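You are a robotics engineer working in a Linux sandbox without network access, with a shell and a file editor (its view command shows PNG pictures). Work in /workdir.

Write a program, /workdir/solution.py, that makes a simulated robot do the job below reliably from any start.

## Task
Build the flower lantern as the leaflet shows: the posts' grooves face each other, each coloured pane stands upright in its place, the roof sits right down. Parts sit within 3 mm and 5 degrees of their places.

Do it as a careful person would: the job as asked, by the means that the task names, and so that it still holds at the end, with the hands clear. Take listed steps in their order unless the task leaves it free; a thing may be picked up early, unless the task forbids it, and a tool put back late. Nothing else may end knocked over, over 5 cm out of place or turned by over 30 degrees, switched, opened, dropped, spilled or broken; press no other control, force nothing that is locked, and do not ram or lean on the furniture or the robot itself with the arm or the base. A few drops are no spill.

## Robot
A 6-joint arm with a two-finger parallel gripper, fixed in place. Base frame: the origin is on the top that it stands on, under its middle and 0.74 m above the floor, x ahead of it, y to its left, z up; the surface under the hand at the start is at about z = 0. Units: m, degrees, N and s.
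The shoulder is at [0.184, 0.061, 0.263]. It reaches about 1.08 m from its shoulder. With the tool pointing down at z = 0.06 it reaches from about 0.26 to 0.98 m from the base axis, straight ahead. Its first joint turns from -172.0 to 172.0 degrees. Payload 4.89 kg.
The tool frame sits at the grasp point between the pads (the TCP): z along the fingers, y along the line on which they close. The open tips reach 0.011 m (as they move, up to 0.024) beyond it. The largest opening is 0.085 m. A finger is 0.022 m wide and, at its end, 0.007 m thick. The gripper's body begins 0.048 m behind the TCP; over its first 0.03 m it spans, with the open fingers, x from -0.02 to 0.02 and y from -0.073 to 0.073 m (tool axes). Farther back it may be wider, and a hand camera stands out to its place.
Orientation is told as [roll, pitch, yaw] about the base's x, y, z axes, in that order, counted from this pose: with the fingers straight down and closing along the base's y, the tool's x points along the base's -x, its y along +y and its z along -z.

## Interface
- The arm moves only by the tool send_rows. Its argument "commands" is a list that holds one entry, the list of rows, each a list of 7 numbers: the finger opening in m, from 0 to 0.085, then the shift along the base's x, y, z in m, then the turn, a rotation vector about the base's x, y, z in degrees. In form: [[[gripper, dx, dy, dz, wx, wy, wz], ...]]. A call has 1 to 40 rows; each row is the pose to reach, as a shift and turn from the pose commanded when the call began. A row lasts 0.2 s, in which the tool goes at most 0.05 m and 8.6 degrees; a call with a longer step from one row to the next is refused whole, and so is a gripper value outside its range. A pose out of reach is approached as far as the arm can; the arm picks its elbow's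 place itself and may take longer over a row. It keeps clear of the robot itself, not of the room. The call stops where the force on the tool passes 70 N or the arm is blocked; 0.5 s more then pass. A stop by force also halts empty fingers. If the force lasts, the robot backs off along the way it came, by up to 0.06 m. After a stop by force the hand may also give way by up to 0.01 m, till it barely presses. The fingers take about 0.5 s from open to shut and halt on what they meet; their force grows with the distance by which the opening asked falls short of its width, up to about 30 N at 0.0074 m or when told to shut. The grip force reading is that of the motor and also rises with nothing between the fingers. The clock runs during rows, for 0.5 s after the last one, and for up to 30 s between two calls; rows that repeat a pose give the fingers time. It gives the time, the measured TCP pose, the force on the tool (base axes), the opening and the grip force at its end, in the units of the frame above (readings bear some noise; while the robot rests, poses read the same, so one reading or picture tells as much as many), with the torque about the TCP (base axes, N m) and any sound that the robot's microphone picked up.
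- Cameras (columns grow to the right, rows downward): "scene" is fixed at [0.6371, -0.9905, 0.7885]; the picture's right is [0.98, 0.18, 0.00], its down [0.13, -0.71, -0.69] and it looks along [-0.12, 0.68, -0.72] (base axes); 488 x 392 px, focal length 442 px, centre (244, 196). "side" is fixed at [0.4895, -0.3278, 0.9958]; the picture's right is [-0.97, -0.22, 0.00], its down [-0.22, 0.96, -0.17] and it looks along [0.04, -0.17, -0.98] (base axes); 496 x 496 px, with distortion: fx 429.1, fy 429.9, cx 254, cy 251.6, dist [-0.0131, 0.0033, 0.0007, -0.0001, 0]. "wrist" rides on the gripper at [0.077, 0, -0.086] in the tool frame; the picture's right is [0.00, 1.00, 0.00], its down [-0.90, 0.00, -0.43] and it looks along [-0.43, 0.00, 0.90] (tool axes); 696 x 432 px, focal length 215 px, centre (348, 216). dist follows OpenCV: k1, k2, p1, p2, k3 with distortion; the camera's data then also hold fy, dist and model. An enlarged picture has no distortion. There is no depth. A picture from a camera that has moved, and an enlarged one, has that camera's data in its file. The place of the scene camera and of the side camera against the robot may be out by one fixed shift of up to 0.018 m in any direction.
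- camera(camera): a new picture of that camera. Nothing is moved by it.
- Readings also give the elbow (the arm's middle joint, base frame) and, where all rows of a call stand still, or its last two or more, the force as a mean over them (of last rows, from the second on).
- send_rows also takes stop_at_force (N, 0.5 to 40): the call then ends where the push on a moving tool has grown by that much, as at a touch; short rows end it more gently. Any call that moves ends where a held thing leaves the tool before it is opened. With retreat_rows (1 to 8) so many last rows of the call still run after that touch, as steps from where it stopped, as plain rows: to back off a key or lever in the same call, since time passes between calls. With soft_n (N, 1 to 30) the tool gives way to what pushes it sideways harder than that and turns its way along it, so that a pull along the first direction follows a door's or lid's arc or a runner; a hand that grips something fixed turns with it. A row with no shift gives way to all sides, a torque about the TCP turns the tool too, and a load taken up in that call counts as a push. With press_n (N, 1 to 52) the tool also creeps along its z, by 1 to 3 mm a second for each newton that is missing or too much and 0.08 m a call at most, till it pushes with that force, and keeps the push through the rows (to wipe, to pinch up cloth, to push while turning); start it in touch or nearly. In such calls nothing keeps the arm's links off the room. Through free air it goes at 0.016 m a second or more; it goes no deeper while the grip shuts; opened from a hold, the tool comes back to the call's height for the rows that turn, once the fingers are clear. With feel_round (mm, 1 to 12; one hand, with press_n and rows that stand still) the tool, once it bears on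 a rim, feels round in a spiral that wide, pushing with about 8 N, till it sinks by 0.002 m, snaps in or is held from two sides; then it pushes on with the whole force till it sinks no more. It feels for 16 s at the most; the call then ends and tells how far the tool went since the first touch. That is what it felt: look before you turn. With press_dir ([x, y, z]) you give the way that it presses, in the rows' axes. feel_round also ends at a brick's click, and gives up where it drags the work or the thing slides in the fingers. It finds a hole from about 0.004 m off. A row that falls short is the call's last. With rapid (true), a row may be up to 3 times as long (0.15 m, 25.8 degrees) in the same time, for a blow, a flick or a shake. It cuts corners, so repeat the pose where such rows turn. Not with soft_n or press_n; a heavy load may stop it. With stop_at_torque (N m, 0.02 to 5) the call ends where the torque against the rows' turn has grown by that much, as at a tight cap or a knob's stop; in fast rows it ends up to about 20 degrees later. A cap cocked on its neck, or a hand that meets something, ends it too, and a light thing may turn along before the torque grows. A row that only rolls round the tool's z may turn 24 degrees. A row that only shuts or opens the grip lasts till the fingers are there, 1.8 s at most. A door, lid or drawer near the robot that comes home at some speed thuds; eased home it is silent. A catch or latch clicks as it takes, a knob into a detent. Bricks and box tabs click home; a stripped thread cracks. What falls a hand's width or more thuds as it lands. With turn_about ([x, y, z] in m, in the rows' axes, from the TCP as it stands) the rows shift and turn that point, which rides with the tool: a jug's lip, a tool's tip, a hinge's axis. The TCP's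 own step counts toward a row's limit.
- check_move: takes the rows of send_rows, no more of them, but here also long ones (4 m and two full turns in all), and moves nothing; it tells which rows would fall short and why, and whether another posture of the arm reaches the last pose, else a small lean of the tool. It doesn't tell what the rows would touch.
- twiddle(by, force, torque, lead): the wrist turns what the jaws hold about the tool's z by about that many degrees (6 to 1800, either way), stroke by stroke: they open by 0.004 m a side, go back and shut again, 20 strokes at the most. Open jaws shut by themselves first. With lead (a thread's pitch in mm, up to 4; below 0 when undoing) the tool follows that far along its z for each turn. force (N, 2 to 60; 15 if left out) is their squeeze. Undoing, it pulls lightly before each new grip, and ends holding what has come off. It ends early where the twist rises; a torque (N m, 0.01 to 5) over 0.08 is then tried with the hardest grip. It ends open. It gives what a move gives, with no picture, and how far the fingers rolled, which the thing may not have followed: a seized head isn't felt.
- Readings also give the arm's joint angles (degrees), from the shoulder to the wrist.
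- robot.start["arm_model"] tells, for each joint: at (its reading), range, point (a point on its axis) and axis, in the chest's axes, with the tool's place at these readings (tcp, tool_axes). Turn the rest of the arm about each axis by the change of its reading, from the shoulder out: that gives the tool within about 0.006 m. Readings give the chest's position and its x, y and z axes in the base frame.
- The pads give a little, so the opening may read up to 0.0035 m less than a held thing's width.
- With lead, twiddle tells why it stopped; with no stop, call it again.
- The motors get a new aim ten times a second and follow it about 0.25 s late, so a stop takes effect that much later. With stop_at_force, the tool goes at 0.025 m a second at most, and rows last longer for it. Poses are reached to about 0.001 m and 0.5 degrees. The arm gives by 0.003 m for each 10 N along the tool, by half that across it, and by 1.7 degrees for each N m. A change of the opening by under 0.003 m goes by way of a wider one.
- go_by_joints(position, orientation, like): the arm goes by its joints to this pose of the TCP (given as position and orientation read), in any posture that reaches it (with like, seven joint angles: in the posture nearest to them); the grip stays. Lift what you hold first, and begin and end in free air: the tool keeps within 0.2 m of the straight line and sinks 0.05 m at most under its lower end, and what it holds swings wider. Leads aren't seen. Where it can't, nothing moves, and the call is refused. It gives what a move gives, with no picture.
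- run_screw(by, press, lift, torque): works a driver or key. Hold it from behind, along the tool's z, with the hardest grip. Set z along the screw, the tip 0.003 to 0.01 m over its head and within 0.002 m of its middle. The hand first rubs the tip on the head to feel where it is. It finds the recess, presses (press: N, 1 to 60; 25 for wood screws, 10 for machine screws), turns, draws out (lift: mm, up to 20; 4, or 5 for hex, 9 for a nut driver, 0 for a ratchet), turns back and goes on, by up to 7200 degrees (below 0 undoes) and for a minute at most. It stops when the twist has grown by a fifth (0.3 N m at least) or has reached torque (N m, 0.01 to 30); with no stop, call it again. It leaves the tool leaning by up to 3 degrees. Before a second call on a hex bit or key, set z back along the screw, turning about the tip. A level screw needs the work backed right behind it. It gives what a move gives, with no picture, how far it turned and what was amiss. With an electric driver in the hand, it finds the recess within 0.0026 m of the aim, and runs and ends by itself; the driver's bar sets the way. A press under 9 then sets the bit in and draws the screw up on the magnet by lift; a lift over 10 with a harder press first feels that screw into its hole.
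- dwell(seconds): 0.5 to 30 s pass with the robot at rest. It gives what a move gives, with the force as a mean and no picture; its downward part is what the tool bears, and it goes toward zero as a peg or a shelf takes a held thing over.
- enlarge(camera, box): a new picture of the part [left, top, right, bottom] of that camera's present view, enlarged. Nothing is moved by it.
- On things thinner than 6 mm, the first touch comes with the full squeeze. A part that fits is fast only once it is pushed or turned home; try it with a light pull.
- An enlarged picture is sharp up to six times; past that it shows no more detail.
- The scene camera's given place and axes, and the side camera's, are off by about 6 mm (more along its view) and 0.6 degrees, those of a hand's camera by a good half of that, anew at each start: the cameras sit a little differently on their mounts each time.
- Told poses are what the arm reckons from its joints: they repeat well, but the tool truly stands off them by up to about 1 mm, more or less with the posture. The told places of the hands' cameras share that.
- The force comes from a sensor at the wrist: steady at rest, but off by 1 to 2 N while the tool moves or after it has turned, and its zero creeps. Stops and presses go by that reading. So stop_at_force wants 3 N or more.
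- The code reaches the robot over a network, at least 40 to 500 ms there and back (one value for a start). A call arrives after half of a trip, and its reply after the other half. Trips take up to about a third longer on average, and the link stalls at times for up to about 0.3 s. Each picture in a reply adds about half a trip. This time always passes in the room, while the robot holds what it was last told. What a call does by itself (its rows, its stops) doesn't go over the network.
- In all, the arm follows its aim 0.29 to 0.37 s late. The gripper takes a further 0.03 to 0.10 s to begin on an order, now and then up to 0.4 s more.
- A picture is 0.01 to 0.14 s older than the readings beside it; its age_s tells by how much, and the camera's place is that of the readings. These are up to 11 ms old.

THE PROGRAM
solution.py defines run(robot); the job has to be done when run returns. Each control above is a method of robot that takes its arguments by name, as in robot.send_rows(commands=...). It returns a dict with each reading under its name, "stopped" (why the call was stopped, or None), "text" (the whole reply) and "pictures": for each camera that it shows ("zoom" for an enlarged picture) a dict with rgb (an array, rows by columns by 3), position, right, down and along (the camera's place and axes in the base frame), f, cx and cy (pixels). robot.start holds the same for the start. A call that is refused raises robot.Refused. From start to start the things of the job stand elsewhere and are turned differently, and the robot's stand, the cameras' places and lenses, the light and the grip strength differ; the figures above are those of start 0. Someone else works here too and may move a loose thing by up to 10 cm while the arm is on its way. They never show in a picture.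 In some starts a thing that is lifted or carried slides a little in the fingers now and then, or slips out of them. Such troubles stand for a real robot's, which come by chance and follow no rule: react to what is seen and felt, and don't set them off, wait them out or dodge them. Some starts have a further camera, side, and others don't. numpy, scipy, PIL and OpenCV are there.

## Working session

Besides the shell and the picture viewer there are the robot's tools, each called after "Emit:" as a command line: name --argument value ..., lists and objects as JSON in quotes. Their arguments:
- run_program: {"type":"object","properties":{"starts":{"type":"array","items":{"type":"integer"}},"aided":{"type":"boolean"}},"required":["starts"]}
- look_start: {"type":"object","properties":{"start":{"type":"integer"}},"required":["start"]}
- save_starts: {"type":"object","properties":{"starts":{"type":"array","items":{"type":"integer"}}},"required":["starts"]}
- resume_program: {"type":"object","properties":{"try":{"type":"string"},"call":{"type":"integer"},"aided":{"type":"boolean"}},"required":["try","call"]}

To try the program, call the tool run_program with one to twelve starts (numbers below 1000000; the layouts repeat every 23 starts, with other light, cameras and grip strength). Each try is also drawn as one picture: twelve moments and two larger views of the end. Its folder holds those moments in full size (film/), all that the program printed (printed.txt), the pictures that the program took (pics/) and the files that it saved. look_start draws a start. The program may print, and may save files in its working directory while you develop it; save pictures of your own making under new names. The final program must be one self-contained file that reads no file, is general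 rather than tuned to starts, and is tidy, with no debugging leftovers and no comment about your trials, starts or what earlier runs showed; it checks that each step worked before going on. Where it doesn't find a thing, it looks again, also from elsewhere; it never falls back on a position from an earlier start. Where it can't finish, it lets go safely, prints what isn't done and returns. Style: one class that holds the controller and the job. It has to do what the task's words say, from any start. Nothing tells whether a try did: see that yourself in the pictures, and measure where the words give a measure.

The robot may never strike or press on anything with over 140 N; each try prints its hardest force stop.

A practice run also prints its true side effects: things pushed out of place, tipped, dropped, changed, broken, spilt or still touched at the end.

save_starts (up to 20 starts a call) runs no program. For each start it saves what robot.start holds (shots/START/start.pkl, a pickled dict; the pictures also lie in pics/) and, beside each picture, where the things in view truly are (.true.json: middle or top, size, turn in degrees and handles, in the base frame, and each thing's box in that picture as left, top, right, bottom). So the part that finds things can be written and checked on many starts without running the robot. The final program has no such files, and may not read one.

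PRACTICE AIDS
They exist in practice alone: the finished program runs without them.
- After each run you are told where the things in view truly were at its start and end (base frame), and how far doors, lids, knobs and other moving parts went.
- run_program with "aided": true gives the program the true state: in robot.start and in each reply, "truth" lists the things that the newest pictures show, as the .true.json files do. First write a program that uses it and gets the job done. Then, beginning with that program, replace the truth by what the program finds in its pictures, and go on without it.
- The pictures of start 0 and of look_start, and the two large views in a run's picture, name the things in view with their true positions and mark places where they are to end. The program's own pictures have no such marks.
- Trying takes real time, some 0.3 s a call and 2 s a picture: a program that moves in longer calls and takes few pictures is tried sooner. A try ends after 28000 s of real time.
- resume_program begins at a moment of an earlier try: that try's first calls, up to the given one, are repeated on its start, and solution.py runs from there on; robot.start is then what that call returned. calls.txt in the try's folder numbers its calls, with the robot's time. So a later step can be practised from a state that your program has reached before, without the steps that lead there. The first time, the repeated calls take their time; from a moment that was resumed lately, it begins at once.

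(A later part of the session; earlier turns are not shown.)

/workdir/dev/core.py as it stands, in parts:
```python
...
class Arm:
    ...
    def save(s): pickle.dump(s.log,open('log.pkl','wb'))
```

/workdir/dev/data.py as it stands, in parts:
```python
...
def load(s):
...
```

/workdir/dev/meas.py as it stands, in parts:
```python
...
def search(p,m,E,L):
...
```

```bash
cd /workdir && sed -n 258,345p src/60_job.py
```

```text
            if score > 0.8:
                self.glide(*(pose @ shift(-0.15, -0.06))[:2, 3], self.aim[2, 3])
                self.face((pose @ shift(0, -0.06))[:3, 3], (0, -5), height + 0.12, 90)
            else:
                eye, sight = (np.array(pictures["scene"][key]) for key in ("position", "along"))
                self.glide(*(eye - sight * eye[2] / sight[2])[:2], self.aim[2, 3])
            pictures = {name: self.robot.camera(camera=name)["pictures"][name] for name in ("scene", "wrist")}
            self.mount = mount_for(pictures["wrist"])
            views = [self.hand_view(pictures["wrist"])]
            freedoms = [freedom(self.room, doubt(12, 12, 0.1, 0.1, 0.1, 2)),
                        freedom([self.mount], doubt(1, 1, 4, 0.4, 0.4, 0.1))]
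            if fit(views, [self.board, self.fittings], freedoms, self.room, 200) > 0.42:
                return views
        raise LookupError("the work board is nowhere to be seen")

    def calibrate(self, views, *parts):
        """Fits the camera's seat on the hand together with the board and the given parts."""
        freedoms = [freedom([self.mount], doubt(3, 3, 3, 0.4, 0.4, 0.4))]
        for group in self.room, *([part] for part in parts):
            freedoms.append(freedom(group, doubt(3, 3, 0.5, 0.05, 0.05, 0.5)))
        fit(views, [self.board, self.fittings, *parts], freedoms, self.present())

    def take_stock(self):
        """Finds the board and every part, calibrates the hand's camera, and lists the parts in the leaflet's order."""
        views = self.locate_board()
        middle = (self.board.pose @ shift(0, -0.06, 0))[:3, 3]
        overview = self.survey(middle, 0.23, 0.5, ((-16, -12), (16, -12), (0, 12)))
        self.calibrate(views + overview)
        posts = [self.add("post", self.board.pose @ socket, "wood", kind="post") for socket in STAND_SOCKETS]
        panes = self.add_panes(overview)
        for kind, colour in (("base", "wood"), ("roof", "wood"), ("candle", "cream")):
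            part = self.add(kind, pose_of(middle), colour, kind=kind)
            guesses = self.guesses(part, overview, middle)
            part.pose, part.lost = (guesses + [pose_of(middle)])[0], not guesses
        self.base, roof, candle = self.things[-3:]
        if self.base.lost:
            self.find(self.base)
        groups = [(panes, ((-20, 0), 0.3, 0), ((-20, -25), 0.3, 45)),
                  ([self.base], ((0, -20), 0.24, 90), ((20, 10), 0.24, 0), ((-20, 10), 0.24, -90)),
                  (posts, ((15, 15), 0.26, -45), ((-15, -15), 0.26, 0))]
        close = [[self.look(corners_of(*parts), *where) for where in places] for parts, *places in groups]
        self.calibrate(overview + sum(close, []), self.base)
        for (parts, *_), pictures in zip(groups, close):
            for part in parts:
                self.recognise(part, pictures)
        self.find_base(self.board.pose)
        for part in self.things:
            if part.lost:
                self.find(part)
        posts = min(itertools.permutations(posts), key=lambda row: sum(
            norm(turn_between(post.pose, self.base.pose @ place)) for post, place in zip(row, POST_PLACES)))
        self.parts = [candle, *posts, *panes, roof]
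        for part, place in zip(self.parts, [CANDLE_PLACE, *POST_PLACES, *PANE_PLACES.values(), ROOF_PLACE]):
            part.place = place

    # ------------------------------------------------------------ choosing grips

    def effort(self, part, pose, chosen):
        """How awkward the chosen grips are with the part at this pose, and the room that the fingers have."""
        tools, widths = pose @ part.grips.poses[chosen], part.grips.widths[chosen]
        arm, lean = arm_at(tools), np.degrees(np.arccos(np.clip(-tools[:, 2, 2], -1, 1)))
        cost = (lean / 35) ** 2 + lean / 50 + (arm.twist / 150) ** 2 + 30 * np.maximum(arm.span - 0.79, 0)
        able = arm.able & (lean < 93) & (np.abs(arm.twist) < 160) & (np.abs(tools[:, 2, 1]) < 0.96)
        room = np.where(able, 0.01, -1.0)
        ground = [self.board, self.table]
        others, itself = self.obstacles(part, *ground), boxes_of([Record(pose=pose, shape=part.shape)])
        for width, (out, up) in itertools.product(set(widths), RETREAT):
            live = np.nonzero((room > 0) & (widths == width))[0]
            if len(live):
                hand = hand_shape(width, 0.003)
                moved = pose_of(out * way_out(tools[live]) + up * Z) @ tools[live]
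                spare = np.where(np.arange(len(hand.halves)) < 4, 0, 0.002)
                fits = ((shape_gaps(moved, hand, boxes_of(ground)) > 2 * spare - 0.001).all(1)
                        & (arm_gaps(moved, self.obstacles(part)) > 0.01)
                        & (shape_gaps(moved, hand, itself)[:, 4:] > 0.001).all(1))
                clear = (shape_gaps(moved, hand, others) - spare).min(1)
                room[live] = np.where(fits, np.minimum(room[live], clear), -1)
        return np.where(room > 0, cost + 3 * (1 - room / 0.01) ** 2, np.inf), room

    def plan(self, part, pose, goals, keep_grip=False):
        """The easiest grip that takes the part from the pose to one of the goals, or None."""
        first, room = self.effort(part, pose, np.arange(len(part.grips.costs)))
        first, best = first + part.grips.costs, None
        for grip in part.failed_grips[1:]:  # after two failures, a grip from another side is worth more effort
            first += 2 * (norm(turn_between(grip, part.grips.poses), axis=1) < 25)
        if keep_grip:
            first = np.where(np.arange(len(first)) == self.grip_index, 0, np.inf)
        for goal, same in itertools.product(goals, part.same):
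```

```bash
cd /workdir && cat src/30_vision.py src/40_search.py
```

```text
# ---------------------------------------------------------------- fitting models to pictures

def mount_for(picture):
    """A camera's corrections: none yet for its pose, and the gains that make its dull colours grey."""
    rgb = np.asarray(picture["rgb"], float).reshape(-1, 3)
    red, green, blue = rgb.T
    dull = rgb[(rgb.min(1) > 60) & (rgb.min(1) > 0.62 * rgb.max(1)) & (green ** 2 < 1.25 * red * blue)]
    return Record(pose=np.eye(4), gain=np.median(dull.mean(1, keepdims=True) / dull, 0) if len(dull) else 1.0)


def view_of(picture, mount, screens=()):
    """A picture with its camera. Screens, such as the hand, hide what is behind them."""
    axes = Rotation.from_matrix(np.c_[picture["right"], picture["down"], picture["along"]]).as_matrix()
    return Record(rgb=cv2.GaussianBlur(np.float32(picture["rgb"] * mount.gain), (0, 0), 0.7),
                  told=pose_of(picture["position"], axes), mount=mount, f=picture["f"],
                  centre=np.array([picture["cx"], picture["cy"]]) - 0.5, screens=list(screens))


def eye_of(view):
    return view.told @ view.mount.pose


def project(view, points):
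    eye = eye_of(view)
    local = (points - eye[:3, 3]) @ eye[:3, :3]
    return local[..., :2] / np.maximum(local[..., 2:], 0.005) * view.f + view.centre


def in_picture(view, pixels, margin=3):
    return ((pixels > margin) & (pixels < np.array(view.rgb.shape[1::-1]) - 1 - margin)).all(-1)


def pixels_at(image, pixels):
    flat = pixels.reshape(len(pixels), -1, 2).astype(np.float32)
    values = cv2.remap(image, flat, None, cv2.INTER_LINEAR, borderMode=cv2.BORDER_REPLICATE)
    return values.reshape(pixels.shape[:-1] + image.shape[2:])


def in_sight(view, points, things):
    """Which points are in the picture with none of the things in front of them."""
    free = in_picture(view, project(view, points))
    for thing in [*things, *view.screens]:
        back = inverse(thing.pose)
        eye = (back @ eye_of(view))[:3, 3]
        rays = carried(back, points[free]) - eye
        clear = np.ones(len(rays), bool)
        for walls in thing.shape.walls:
            slope = rays @ walls[:, :3].T + 1e-12
            cut = -(walls[:, :3] @ eye + walls[:, 3] + 0.4 * MM) / slope
            enter = np.where(slope < 0, cut, 0).max(1, initial=0)
            clear &= (enter <= 0) | (enter > np.where(slope > 0, cut, 1).min(1, initial=1))
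        free[free] = clear
    return free


def outline(view, thing, things):
    """Points on those edges of a thing that show in a view, and the edges' directions."""
    shape = thing.shape
    sight = unit((inverse(thing.pose) @ eye_of(view))[:3, 3] - shape.points)
    facing = np.sort([(sight * shape.left).sum(1), (sight * shape.right).sum(1)], axis=0)
    shows = (facing[0] <= 0) & (facing[1] > 0) | shape.sharp & (facing[0] > 0.12)
    points, along = carried(thing.pose, shape.points[shows]), shape.along[shows] @ thing.pose[:3, :3].T
    free = in_sight(view, points, things)
    return points[free], along[free]


def edges_near(view, pixels, across, reach, keep=6):
    """Offsets and strengths of the strongest edges that cross short lines through the pixels."""
    steps = np.arange(-np.ceil(reach.max()) - 2, np.ceil(reach.max()) + 3)
    sideways = np.array([-1.5, 0, 1.5])[:, None] * (across[:, ::-1] * [1, -1])[:, None, None]
    strips = pixels_at(view.rgb, (pixels[:, None] + steps[:, None] * across[:, None])[:, :, None] + sideways)
    profile = strips.mean(2)
    slope = norm(profile[:, 2:] - profile[:, :-2], axis=2) / 2
    skew = norm(strips[:, 2:-2, 2] - strips[:, 2:-2, 0], axis=2) / 3
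    before, here, after = slope[:, :-2], slope[:, 1:-1], slope[:, 2:]
    offset = steps[2:-2] + 0.5 * (before - after) / np.minimum(before - 2 * here + after, -1e-6)
    peak = (here >= before) & (here > after) & (np.abs(steps[2:-2]) <= reach[:, None])
    contrast = np.where(peak, np.maximum(here - 1.5 * skew, 0), 0)
    best = np.argsort(-contrast, axis=1)[:, :keep]
    contrast = np.take_along_axis(contrast, best, 1)
    return np.take_along_axis(offset * peak, best, 1), contrast ** 2 / (contrast ** 2 + 3.0 ** 2)


def freedom(things, spread, pivot=None):
    """Things that a fit may move together about a pivot, with the doubt of their pose in its axes."""
    return Record(things=things, spread=spread, pivot=things[0].pose if pivot is None else pivot,
                  poses=[thing.pose for thing in things], move=np.eye(4))


def edge_evidence(views, subjects, freedoms, things, span):
    """For each visible edge point: nearby image edges, and how its pixel moves with every freedom."""
    parts = []
    for view, thing in itertools.product(views, subjects):
        points, along = outline(view, thing, things)
        if len(points) == 0:
            continue
        eye, pixels = eye_of(view), project(view, points)
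        across = unit(project(view, points + 1e-4 * along) - pixels)[:, ::-1] * [1, -1]
        scale = view.f / ((points - eye[:3, 3]) @ eye[:3, 2])
        pull = scale[:, None] * np.c_[across, -(across * (pixels - view.centre)).sum(1) / view.f] @ eye[:3, :3].T
        slopes = []
        for free in freedoms:
            sign, pivot = any(thing is other for other in free.things), free.move @ free.pivot
            if free.things[0] is view.mount:
                sign, pivot = -1, eye
            twist = np.cross(points - pivot[:3, 3], pull)
            slopes.append(sign * np.c_[pull @ pivot[:3, :3], twist @ pivot[:3, :3]] * free.spread)
        slopes, blur = np.hstack(slopes), np.hypot(0.7, 0.25 * MM * scale)
        reach = np.minimum(span * norm(slopes, axis=1) + 3 * blur, 80)
        parts.append((slopes, blur, *edges_near(view, pixels, across, reach)))
    return [np.concatenate(column) for column in zip(*parts)]


def fit(views, subjects, freedoms, things, tries=40):
    """Moves the freedoms until the subjects' edges lie on edges of the pictures.

    Gives the share of the subjects' visible edge points that found one."""
    random, state = np.random.default_rng(0), np.zeros(6 * len(freedoms))
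    for width, count in ((1.0, tries), (0.3, tries // 4 + 1), (0.05, 1)):
        evidence = edge_evidence(views, subjects, freedoms, things, 3 * width)
        if not evidence:
            return 0.0
        slopes, blur, offsets, strengths = evidence
        steps = width * random.normal(size=(count, len(state))) * (np.arange(count) > 0)[:, None]
        for share in (0.5, 0.35, 0.25, 0.15, 0.1, 0.05, 0, 0, 0):
            loose = np.maximum(blur, share * width * norm(slopes, axis=1))
            misses = offsets - (steps @ slopes.T)[..., None]
            votes = strengths * np.exp(-0.5 * np.minimum((misses / loose[:, None]) ** 2, 50))
            trust = 1 / (votes.sum(2) + 0.15) / loose ** 2
            stiffness = (slopes.T * (votes.sum(2) * trust)[:, None]) @ slopes + 3 * np.eye(len(state))
            force = ((votes * misses).sum(2) * trust) @ slopes - 3 * (state + steps)
            steps = steps + np.linalg.solve(stiffness, force[..., None])[..., 0]
        best = np.argmax(votes.max(2).sum(1) - 1.5 * ((state + steps) ** 2).sum(1))
        state = state + steps[best]
        for free, change in zip(freedoms, state.reshape(-1, 6)):
            change = change * free.spread
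            free.move = free.pivot @ shift(*change[:3]) @ turn(np.degrees(change[3:])) @ inverse(free.pivot)
            for thing, pose in zip(free.things, free.poses):
                thing.pose = free.move @ pose
    return votes[best].max(1).sum() / (len(slopes) + 5)


# ---------------------------------------------------------------- finding things

def tinted(rgb, colour):
    """Which pixels have the named colour."""
    hue, saturation, value = cv2.split(cv2.cvtColor(np.float32(rgb / 255), cv2.COLOR_RGB2HSV))
    first, last, palest, deepest, darkest = COLOURS[colour]
    match = ((hue - first) % 360 < last - first) & (saturation > palest) & (saturation < deepest) & (value > darkest)
    return match | (colour == "cream") & (value > 0.93) & (saturation < 0.1)


def colour_share(views, thing, others):
    """How much of the thing's visible skin has the thing's colour."""
    points = carried(thing.pose, thing.shape.skin)
    hits = [tinted(pixels_at(view.rgb, project(view, points)[:, None]), thing.colour)[in_sight(view, points, others)]
            for view in views]
    return np.concatenate(hits).sum() / (sum(map(len, hits)) + 5)


def leaf_height(views, pane, others):
    """The summed heights of the dark leaves in a pane's print; they belong below its middle."""
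    spots = block(np.arange(-30, 31), (0,), np.arange(-48, 49)) * MM
    points, total = carried(pane.pose, spots), 0
    for view in views:
        rgb = pixels_at(view.rgb, project(view, points)[:, None])[:, 0]
        leaf = (rgb.max(1) < 0.55 * np.median(rgb.max(1))) & (rgb[:, 1] > 0.97 * rgb.max(1))
        total += spots[leaf & in_sight(view, points, others), 2].sum()
    return total


def find_board(views, cell=0.008):
    """The board's rough pose and how well it matches, from a plan of the table's green and wooden patches."""
    steps = np.arange(-1.1, 1.1, cell)
    plan = np.zeros((len(steps), len(steps), 3), np.float32)
    points = np.stack([*np.meshgrid(steps, steps), np.full(plan.shape[:2], 0.015)], -1)
    for view in views:
        rgb = pixels_at(view.rgb, project(view, points))
        mat, wood = tinted(rgb, "mat"), tinted(rgb, "wood")
        grey = (rgb.min(2) > 70) & (rgb.min(2) > 0.88 * rgb.max(2))
        plan += np.dstack([mat, wood, grey]) * in_sight(view, points.reshape(-1, 3), []).reshape(*plan.shape[:2], 1)
    near = np.arange(-46, 47) * cell
    patch = np.stack([*np.meshgrid(near, near), np.zeros((len(near), len(near)))], -1)
    best = (-np.inf, None)
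    for angle in range(0, 360, 3):
        local = patch[:, :, None] @ turn(angle * Z)[:3, :3]
        board, wider, fittings = ((np.abs(local - shape.middles) < shape.halves + grow)[..., :2].all(3).any(2)
                                  for shape, grow in ((BOARD, 0), (BOARD, 0.03), (FITTINGS, 0)))
        wanted = np.float32(np.dstack([2.0 * (board & ~fittings) - wider, fittings, 0.3 * wider - board]))
        _, score, _, (column, row) = cv2.minMaxLoc(cv2.matchTemplate(plan, wanted, cv2.TM_CCORR))
        if score / board.sum() > best[0]:
            best = score / board.sum(), shift(steps[column] - near[0], steps[row] - near[0]) @ turn(angle * Z)
    return best


def clues(view, thing, others):
    """Pixel distances to the thing's colour, and to edges of eight directions, that the others don't account for."""
    tint = cv2.morphologyEx(np.uint8(tinted(view.rgb, thing.colour)), cv2.MORPH_OPEN, np.ones((2, 2)))
    edges = cv2.Canny(np.uint8(view.rgb.clip(0, 255)), 25, 50, L2gradient=True) & cv2.dilate(tint, np.ones((7, 7)))
    for other in others:
        if other.colour:
            lines = project(view, carried(other.pose, other.shape.lines))
            cv2.polylines(edges, list(np.int32(lines.round())), False, 0, 3)
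        if other.colour == thing.colour:
            for solid in other.shape.solids:
                rim = cv2.convexHull(np.int32(project(view, carried(other.pose, solid)).round()))
                cv2.polylines(cv2.fillConvexPoly(tint, rim, 0), [rim], True, 0, 4)
    dx, dy = cv2.Sobel(view.rgb, -1, 1, 0), cv2.Sobel(view.rgb, -1, 0, 1)
    heading = np.arctan2(-2 * (dx * dy).sum(2), (dy ** 2 - dx ** 2).sum(2)) * 4 / np.pi
    masks = [(edges > 0) & (np.abs((heading - k + 4) % 8 - 4) < 1) for k in range(8)] + [tint > 0]
    distances = np.stack([cv2.distanceTransform(np.uint8(~mask), cv2.DIST_L2, 3) for mask in masks])
    distances[:, [0, -1]] = distances[:, :, [0, -1]] = np.inf
    return distances


def likeness(views, maps, shape, poses, slack):
    """A quick score, from 0 to 1, of many poses at once; slack is the miss in pixels that still counts."""
    pick = np.random.default_rng(0).permutation(len(shape.points))[:90 if shape.sharp.any() else 250]
    points, along, left, right = (np.float32(a[pick].T) for a in (shape.points, shape.along, shape.left, shape.right))
    skin = np.float32(shape.skin[::len(shape.skin) // 30].T)
    total = np.zeros(len(poses))
    for view, distances in zip(views, maps):
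        local = np.float32(inverse(eye_of(view)) @ poses)
        axes, origin = local[:, :3, :3], local[:, :3, 3:]

        def nearness(spots, layer):
            column, row = (np.clip(spots[:, k] / spots[:, 2] * view.f + view.centre[k] + 0.5, 0,
                                   distances.shape[2 - k] - 1).astype(int) for k in (0, 1))
            return np.maximum(1 - distances[layer, row, column] / slack, 0)

        eye = -(axes * origin).sum(1)
        first, second = eye @ left > (points * left).sum(0), eye @ right > (points * right).sum(0)
        shows = (first ^ second) | first & shape.sharp[pick]
        spots, ways = axes @ points + origin, axes @ along
        flat = ways[:, :2] * spots[:, 2:] - spots[:, :2] * ways[:, 2:]
        heading = np.rint(np.arctan2(flat[:, 1], flat[:, 0]) * (8 / np.pi)).astype(int) % 8
        total += 0.65 * (nearness(spots, heading) * shows).sum(1) / (shows.sum(1) + 1)
        total += 0.35 * nearness(axes @ skin + origin, 8).mean(1)
    return total / len(views)


def marked_spots(views, maps, spots, others):
    """Those spots at which most views show a clue; each is given once more for every view that shows the colour."""
    votes = 0
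    for view, distances in zip(views, maps):
        pixels = project(view, spots)
        inside = in_picture(view, pixels)
        column, row = np.int32(pixels.round() * inside[:, None]).T
        votes = votes + (inside & (np.stack([distances.min(0), distances[8]])[:, row, column] < 1.5))
    spots = spots.repeat((votes[0] >= max(2, len(views) - 1)) * (1 + votes[1] ** 2), axis=0)
    return spots[sum(in_sight(view, spots + 0.005 * Z, others) for view in views) >= 2]


def fittest(poses, scores, count):
    """The best poses, counting it against each that many better ones stand near it."""
    order = np.argsort(-scores)[:5 * count]
    places = poses[order, :3, 3]
    crowd = np.tril(norm(places - places[:, None], axis=2) < 0.04).sum(1)
    return poses[order[np.argsort(0.3 * crowd / count - scores[order])[:count]]]


def distinct(poses, shape):
    """The poses without those that all but repeat an earlier one."""
    kept, size = [], norm(shape.points, axis=1).max()
    for pose in poses:
        if all(norm(pose[:3, 3] - other[:3, 3]) + size * norm(np.cross(pose[:3, 2], other[:3, 2])) > 0.008
               for other in kept):
            kept.append(pose)
    return kept


def leaning_poses(views, maps, shape, pose, random, count=6000):
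    """The likeliest ways in which a thing that stood at the pose may now lean about its foot."""
    foot = pose_of([*pose[:2, 3], carried(pose, shape.points)[:, 2].min()])
    poses = foot @ turn(random.normal(0, 12, (count, 3))) @ inverse(foot) @ pose
    poses[:, :3, 3] += random.normal((0, 0, 5), (2, 2, 4), (count, 3)) * MM
    return list(poses[np.argsort(-likeness(views, maps, shape, poses, 4))[:3]])


def depth_in(solids, poses, shape):
    """How deep the shape's main body lies in the solids; which end of it is up is settled later."""
    return -gaps(poses[:, None] @ pose_of(shape.middles[:1]), shape.halves[:1], solids, 0.0)[:, 0]


def likely_poses(views, maps, thing, others, solids, middle, random, count=16000):
    """Distinct poses outside the solids, best first, bred from random ones that touch a marked spot."""
    def merit(some, slack):
        return likeness(views, maps, shape, some, slack) - 8 * np.maximum(depth_in(solids, some, shape) - 0.008, 0)

    shape = thing.shape
    spots = np.c_[middle[:2] + random.uniform(-0.42, 0.42, (600000, 2)), 0.18 * random.random(600000) ** 1.7]
    spots = marked_spots(views, maps, spots, others)
    if len(spots) == 0:
        return []
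    poses = turn(random.uniform(0, 360, (count, 1)) * Z) @ thing.rests[random.integers(len(thing.rests), size=count)]
    poses = turn(random.normal(size=(count, 3)) * random.choice([0, 0, 10, 25, 60], (count, 1))) @ poses
    touching = shape.skin[random.integers(len(shape.skin), size=count)]
    poses[:, :3, 3] = spots[random.integers(len(spots), size=count)] - (poses[:, :3, :3] @ touching[..., None])[..., 0]
    scores = np.concatenate([merit(some, 12) for some in np.array_split(poses, 8)])
    for step, keep in zip(np.geomspace(8, 0.8, 12), np.geomspace(300, 30, 12).astype(int)):
        poses, brood = fittest(poses, scores, keep), 3000 // keep
        moves = random.normal(size=(keep, brood, 6)) * (random.random((keep, brood, 6)) < 0.5) * step * MM
        moves[:, 0] = 0
        moves[..., 3:] /= np.sqrt((shape.skin ** 2).sum(1).mean() - (shape.skin ** 2).mean(0))
        moves = moves.reshape(-1, 6)
        young = poses.repeat(brood, 0) @ pose_of(moves[:, :3]) @ turn(np.degrees(moves[:, 3:]))
        marks = merit(young, 2.5 + step).reshape(keep, brood)
        poses, scores = young[marks.argmax(1) + brood * np.arange(keep)], marks.max(1)
    return distinct(fittest(poses, scores, len(poses)), shape)[:6]
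```

```bash
cd /workdir && python - <<'E'
from PIL import Image
import glob
fs=sorted(glob.glob('runs/035_start406/pics/*.png'))
W=Image.new('RGB',(2100,1400))
for i,f in enumerate(fs):
    im=Image.open(f); W.paste(im,((i%3)*700,(i//3)*465))
W.resize((1575,1050)).save('/tmp/a.png'); print(fs)
E
```

```text
['runs/035_start406/pics/000_scene.png', 'runs/035_start406/pics/000_side.png', 'runs/035_start406/pics/000_wrist.png', 'runs/035_start406/pics/005_scene.png', 'runs/035_start406/pics/006_wrist.png', 'runs/035_start406/pics/009_scene.png', 'runs/035_start406/pics/010_wrist.png', 'runs/035_start406/pics/013_scene.png', 'runs/035_start406/pics/014_wrist.png']
```

View /tmp/a.png

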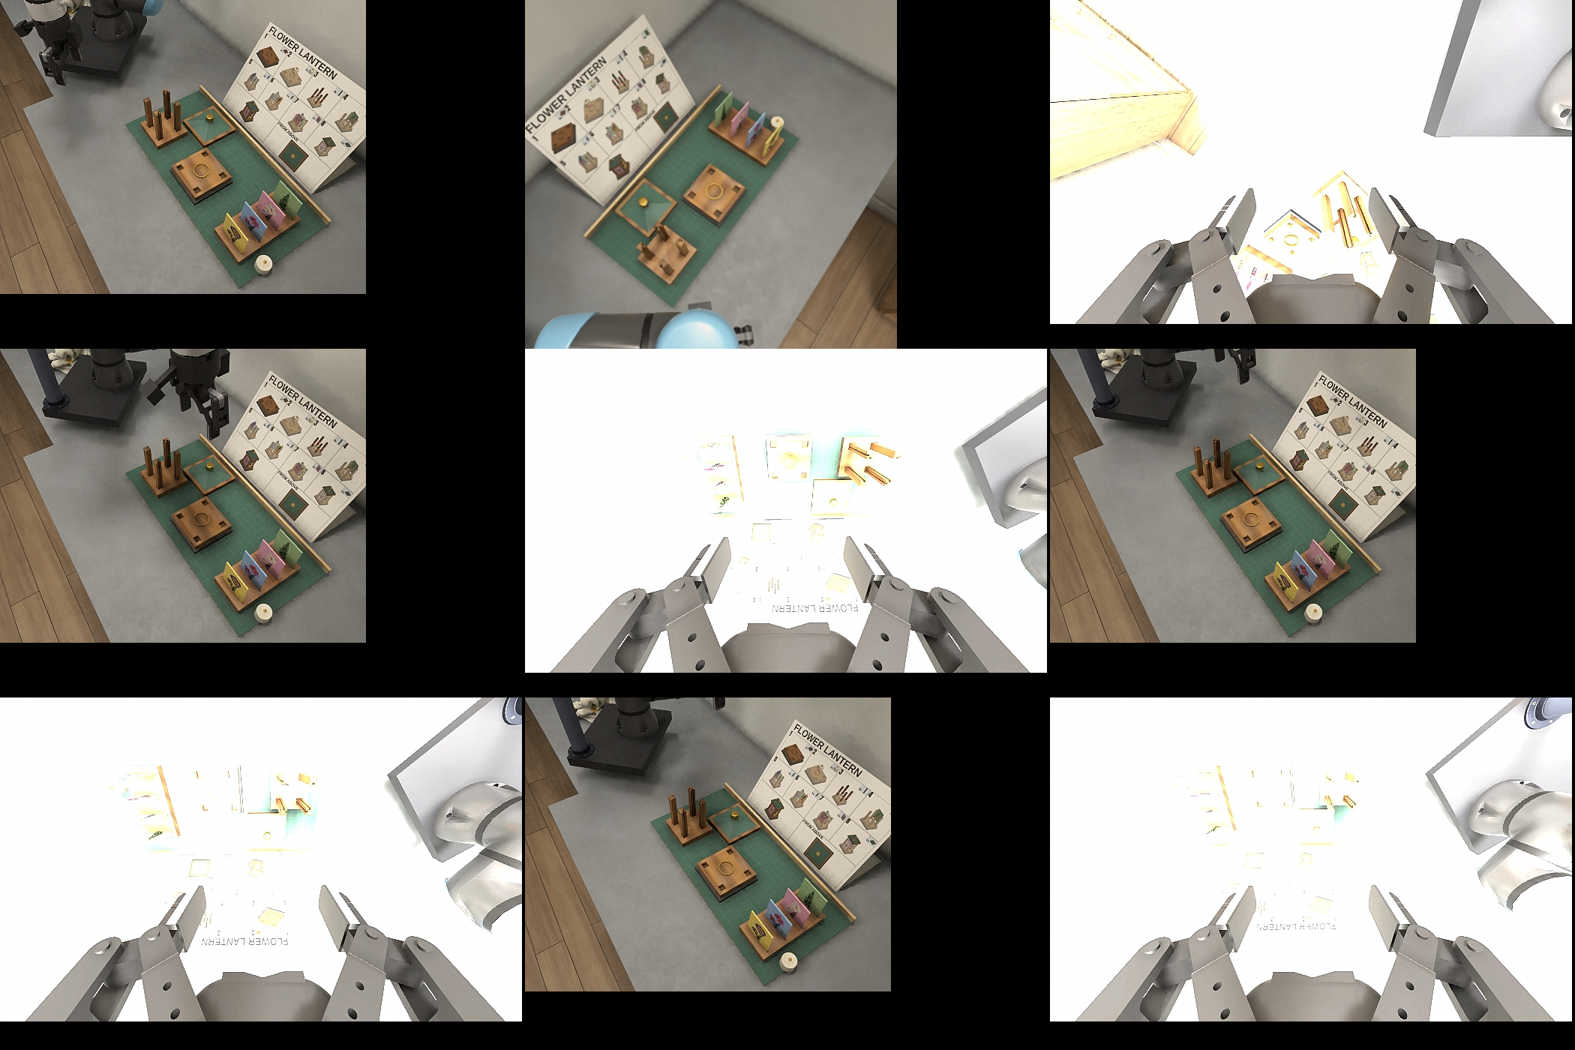

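Emit:
save_starts --starts '[406]'

```text
shots/406: start.pkl, pics/000_scene.true.json, pics/000_wrist.true.json, pics/000_side.true.json
```

```bash
cd /workdir && cat runs/035_start406/pics/000_wrist.json; echo; cat runs/035_start405/pics/000_wrist.json; echo; python - <<'E'
from PIL import Image
import glob, numpy as np, re
rows={}
for f in sorted(glob.glob('runs/*/pics/000_wrist.png'))+sorted(glob.glob('shots/*/pics/*wrist.png')):
    a=np.asarray(Image.open(f).convert('RGB')).astype(float)
    rows[f]=(np.median(a), (a.min(2)>250).mean(), a[400:,330:370].mean())
r=sorted(rows.items(), key=lambda x:-x[1][0])
print(len(r))
for k,v in r[:12]+r[-6:]: print(k,np.round(v,2))
E
```

```text
{"position": [0.0622, -0.4368, 0.3829], "right": [-0.0004, 1.0, 0.0003], "down": [0.9028, 0.0002, 0.4301], "along": [0.4301, 0.0005, -0.9028], "f": 215.2, "cx": 348.0, "cy": 216.0, "age_s": 0.032}
{"position": [0.4771, 0.0883, 0.3951], "right": [-0.0002, 1.0, -0.0008], "down": [0.9021, 0.0005, 0.4316], "along": [0.4316, -0.0007, -0.9021], "f": 215.2, "cx": 348.0, "cy": 216.0, "age_s": 0.038}
177
runs/035_start406/pics/000_wrist.png [254.     0.61 138.16]
shots/406/pics/000_wrist.png [254.     0.61 138.16]
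shots/38/pics/000_wrist.png [1.900e+02 6.000e-02 4.899e+01]
runs/033_start20011/pics/000_wrist.png [1.590e+02 2.000e-02 4.575e+01]
runs/011_start313/pics/000_wrist.png [158.     0.    28.67]
runs/013_start313/pics/000_wrist.png [158.     0.    28.67]
runs/031_start380/pics/000_wrist.png [157.     0.    39.62]
runs/028_start359/pics/000_wrist.png [1.560e+02 1.000e-02 3.245e+01]
runs/032_start359/pics/000_wrist.png [1.560e+02 1.000e-02 3.245e+01]
runs/033_start90019/pics/000_wrist.png [156.     0.    38.47]
runs/034_start90019/pics/000_wrist.png [156.     0.    38.47]
shots/84/pics/000_wrist.png [1.560e+02 3.000e-02 3.318e+01]
runs/033_start456791/pics/000_wrist.png [112.     0.    31.13]
runs/033_start60017/pics/000_wrist.png [112.     0.    22.18]
shots/20/pics/000_wrist.png [111.     0.    29.04]
shots/22/pics/000_wrist.png [107.     0.    26.53]
runs/033_start30013/pics/000_wrist.png [106.     0.    34.22]
runs/022_start331/pics/000_wrist.png [102.     0.    28.48]
```

Emit:
save_starts --starts '[1000,1001,1002,1003,1004,1005,1006,1007,1008,1009,1010,1011,1012,1013,1014,1015,1016,1017,1018,1019]'

```text
shots/1000: start.pkl, pics/000_scene.true.json, pics/000_wrist.true.json, pics/000_side.true.json
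shots/1001: start.pkl, pics/000_scene.true.json, pics/000_wrist.true.json, pics/000_side.true.json
shots/1002: start.pkl, pics/000_scene.true.json, pics/000_wrist.true.json, pics/000_side.true.json
shots/1003: start.pkl, pics/000_scene.true.json, pics/000_wrist.true.json, pics/000_side.true.json
shots/1004: start.pkl, pics/000_scene.true.json, pics/000_wrist.true.json, pics/000_side.true.json
shots/1005: start.pkl, pics/000_scene.true.json, pics/000_wrist.true.json, pics/000_side.true.json
shots/1006: start.pkl, pics/000_scene.true.json, pics/000_wrist.true.json, pics/000_side.true.json
shots/1007: start.pkl, pics/000_scene.true.json, pics/000_wrist.true.json, pics/000_side.true.json
shots/1008: start.pkl, pics/000_scene.true.json, pics/000_wrist.true.json, pics/000_side.true.json
shots/1009: start.pkl, pics/000_scene.true.json, pics/000_wrist.true.json, pics/000_side.true.json
shots/1010: start.pkl, pics/000_scene.true.json, pics/000_wrist.true.json, pics/000_side.true.json
shots/1011: start.pkl, pics/000_scene.true.json, pics/000_wrist.true.json, pics/000_side.true.json
shots/1012: start.pkl, pics/000_scene.true.json, pics/000_wrist.true.json, pics/000_side.true.json
shots/1013: start.pkl, pics/000_scene.true.json, pics/000_wrist.true.json, pics/000_side.true.json
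shots/1014: start.pkl, pics/000_scene.true.json, pics/000_wrist.true.json, pics/000_side.true.json
shots/1015: start.pkl, pics/000_scene.true.json, pics/000_wrist.true.json, pics/000_side.true.json
shots/1016: start.pkl, pics/000_scene.true.json, pics/000_wrist.true.json, pics/000_side.true.json
shots/1017: start.pkl, pics/000_scene.true.json, pics/000_wrist.true.json, pics/000_side.true.json
shots/1018: start.pkl, pics/000_scene.true.json, pics/000_wrist.true.json, pics/000_side.true.json
shots/1019: start.pkl, pics/000_scene.true.json, pics/000_wrist.true.json, pics/000_side.true.json
```

Emit:
save_starts --starts '[1027,1050,1073,1096,1119,1142,1165,1188,1211,1234,1257,1280,1303,1326,1349,1372,1395,1418,1441,1464]'

```text
shots/1027: start.pkl, pics/000_scene.true.json, pics/000_wrist.true.json, pics/000_side.true.json
shots/1050: start.pkl, pics/000_scene.true.json, pics/000_wrist.true.json, pics/000_side.true.json
shots/1073: start.pkl, pics/000_scene.true.json, pics/000_wrist.true.json, pics/000_side.true.json
shots/1096: start.pkl, pics/000_scene.true.json, pics/000_wrist.true.json, pics/000_side.true.json
shots/1119: start.pkl, pics/000_scene.true.json, pics/000_wrist.true.json, pics/000_side.true.json
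shots/1142: start.pkl, pics/000_scene.true.json, pics/000_wrist.true.json, pics/000_side.true.json
shots/1165: start.pkl, pics/000_scene.true.json, pics/000_wrist.true.json, pics/000_side.true.json
shots/1188: start.pkl, pics/000_scene.true.json, pics/000_wrist.true.json, pics/000_side.true.json
shots/1211: start.pkl, pics/000_scene.true.json, pics/000_wrist.true.json, pics/000_side.true.json
shots/1234: start.pkl, pics/000_scene.true.json, pics/000_wrist.true.json, pics/000_side.true.json
shots/1257: start.pkl, pics/000_scene.true.json, pics/000_wrist.true.json, pics/000_side.true.json
shots/1280: start.pkl, pics/000_scene.true.json, pics/000_wrist.true.json, pics/000_side.true.json
shots/1303: start.pkl, pics/000_scene.true.json, pics/000_wrist.true.json, pics/000_side.true.json
shots/1326: start.pkl, pics/000_scene.true.json, pics/000_wrist.true.json, pics/000_side.true.json
shots/1349: start.pkl, pics/000_scene.true.json, pics/000_wrist.true.json, pics/000_side.true.json
shots/1372: start.pkl, pics/000_scene.true.json, pics/000_wrist.true.json, pics/000_side.true.json
shots/1395: start.pkl, pics/000_scene.true.json, pics/000_wrist.true.json, pics/000_side.true.json
shots/1418: start.pkl, pics/000_scene.true.json, pics/000_wrist.true.json, pics/000_side.true.json
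shots/1441: start.pkl, pics/000_scene.true.json, pics/000_wrist.true.json, pics/000_side.true.json
shots/1464: start.pkl, pics/000_scene.true.json, pics/000_wrist.true.json, pics/000_side.true.json
```

```bash
cd /workdir; cat > dev/expo.py <<'E'
from PIL import Image
import glob, numpy as np, re, json, sys
rows={}
for f in sorted(glob.glob('runs/*/pics/000_wrist.png'))+sorted(glob.glob('shots/*/pics/*wrist.png')):
    s=int(re.search(r'(?:start|shots/)(\d+)',f).group(1))
    if s in rows: continue
    a=np.asarray(Image.open(f).convert('RGB')).astype(float)
    b=np.asarray(Image.open(f.replace('wrist','scene')).convert('RGB')).astype(float)
    j=json.load(open(f.replace('.png','.json')))
    rows[s]=(np.median(a), (a.min(2)>250).mean(), a[400:,330:370].mean(), np.median(b), *j['position'])
r=sorted(rows.items(), key=lambda x:-x[1][2])
print(len(r))
np.set_printoptions(suppress=True)
for k,v in r[:int(sys.argv[1])]: print(k,k%23,np.round(v,2))
E
python dev/expo.py 30
```

```text
193
406 15 [254.     0.61 138.16 116.     0.06  -0.44   0.38]
38 15 [190.     0.06  48.99 134.     0.4   -0.28   0.44]
395 4 [145.     0.01  48.06 142.     0.22  -0.57   0.4 ]
339 17 [127.     0.01  46.19 120.     0.08  -0.4    0.41]
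20011 1 [159.     0.02  45.75 129.     0.26  -0.42   0.36]
61 15 [150.     0.    45.59 121.     0.15  -0.57   0.34]
345 0 [120.     0.    44.93 125.     0.04  -0.57   0.43]
1050 15 [139.     0.01  44.21 139.     0.31  -0.38   0.44]
322 0 [135.     0.01  43.33 135.     0.09  -0.51   0.41]
1004 15 [157.     0.    42.87 140.     0.3   -0.49   0.35]
1001 12 [136.     0.    42.73 133.     0.11  -0.4    0.44]
10007 2 [142.     0.    42.36 130.     0.19  -0.5    0.39]
10 10 [150.     0.01  42.33 134.     0.13  -0.47   0.42]
153 15 [146.     0.    42.33 130.     0.22  -0.53   0.44]
398 7 [129.     0.01  41.9  113.    -0.01  -0.46   0.39]
323 1 [140.     0.    41.83 134.     0.11  -0.6    0.45]
291 15 [146.     0.    41.38 121.     0.25  -0.47   0.4 ]
1096 15 [131.     0.    41.34 139.     0.12  -0.41   0.37]
1165 15 [134.     0.    41.25 136.     0.2   -0.42   0.44]
286 10 [150.     0.01  41.22 147.     0.4   -0.38   0.42]
6 6 [144.     0.    41.2  138.     0.2   -0.38   0.41]
213 6 [120.     0.    41.07 136.     0.23  -0.54   0.39]
15 15 [132.     0.    40.7  127.     0.04  -0.56   0.41]
279 3 [128.     0.    40.57 123.     0.08  -0.6    0.44]
190 6 [143.     0.01  40.43 144.     0.23  -0.53   0.34]
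290 14 [123.     0.    40.29 137.     0.22  -0.43   0.36]
7 7 [119.     0.    40.15 123.    -0.02  -0.54   0.45]
1010 21 [126.     0.    39.85 127.     0.19  -0.55   0.36]
380 12 [157.     0.    39.62 136.     0.39  -0.36   0.39]
70001 12 [121.     0.    39.52 162.     0.06  -0.51   0.38]
```

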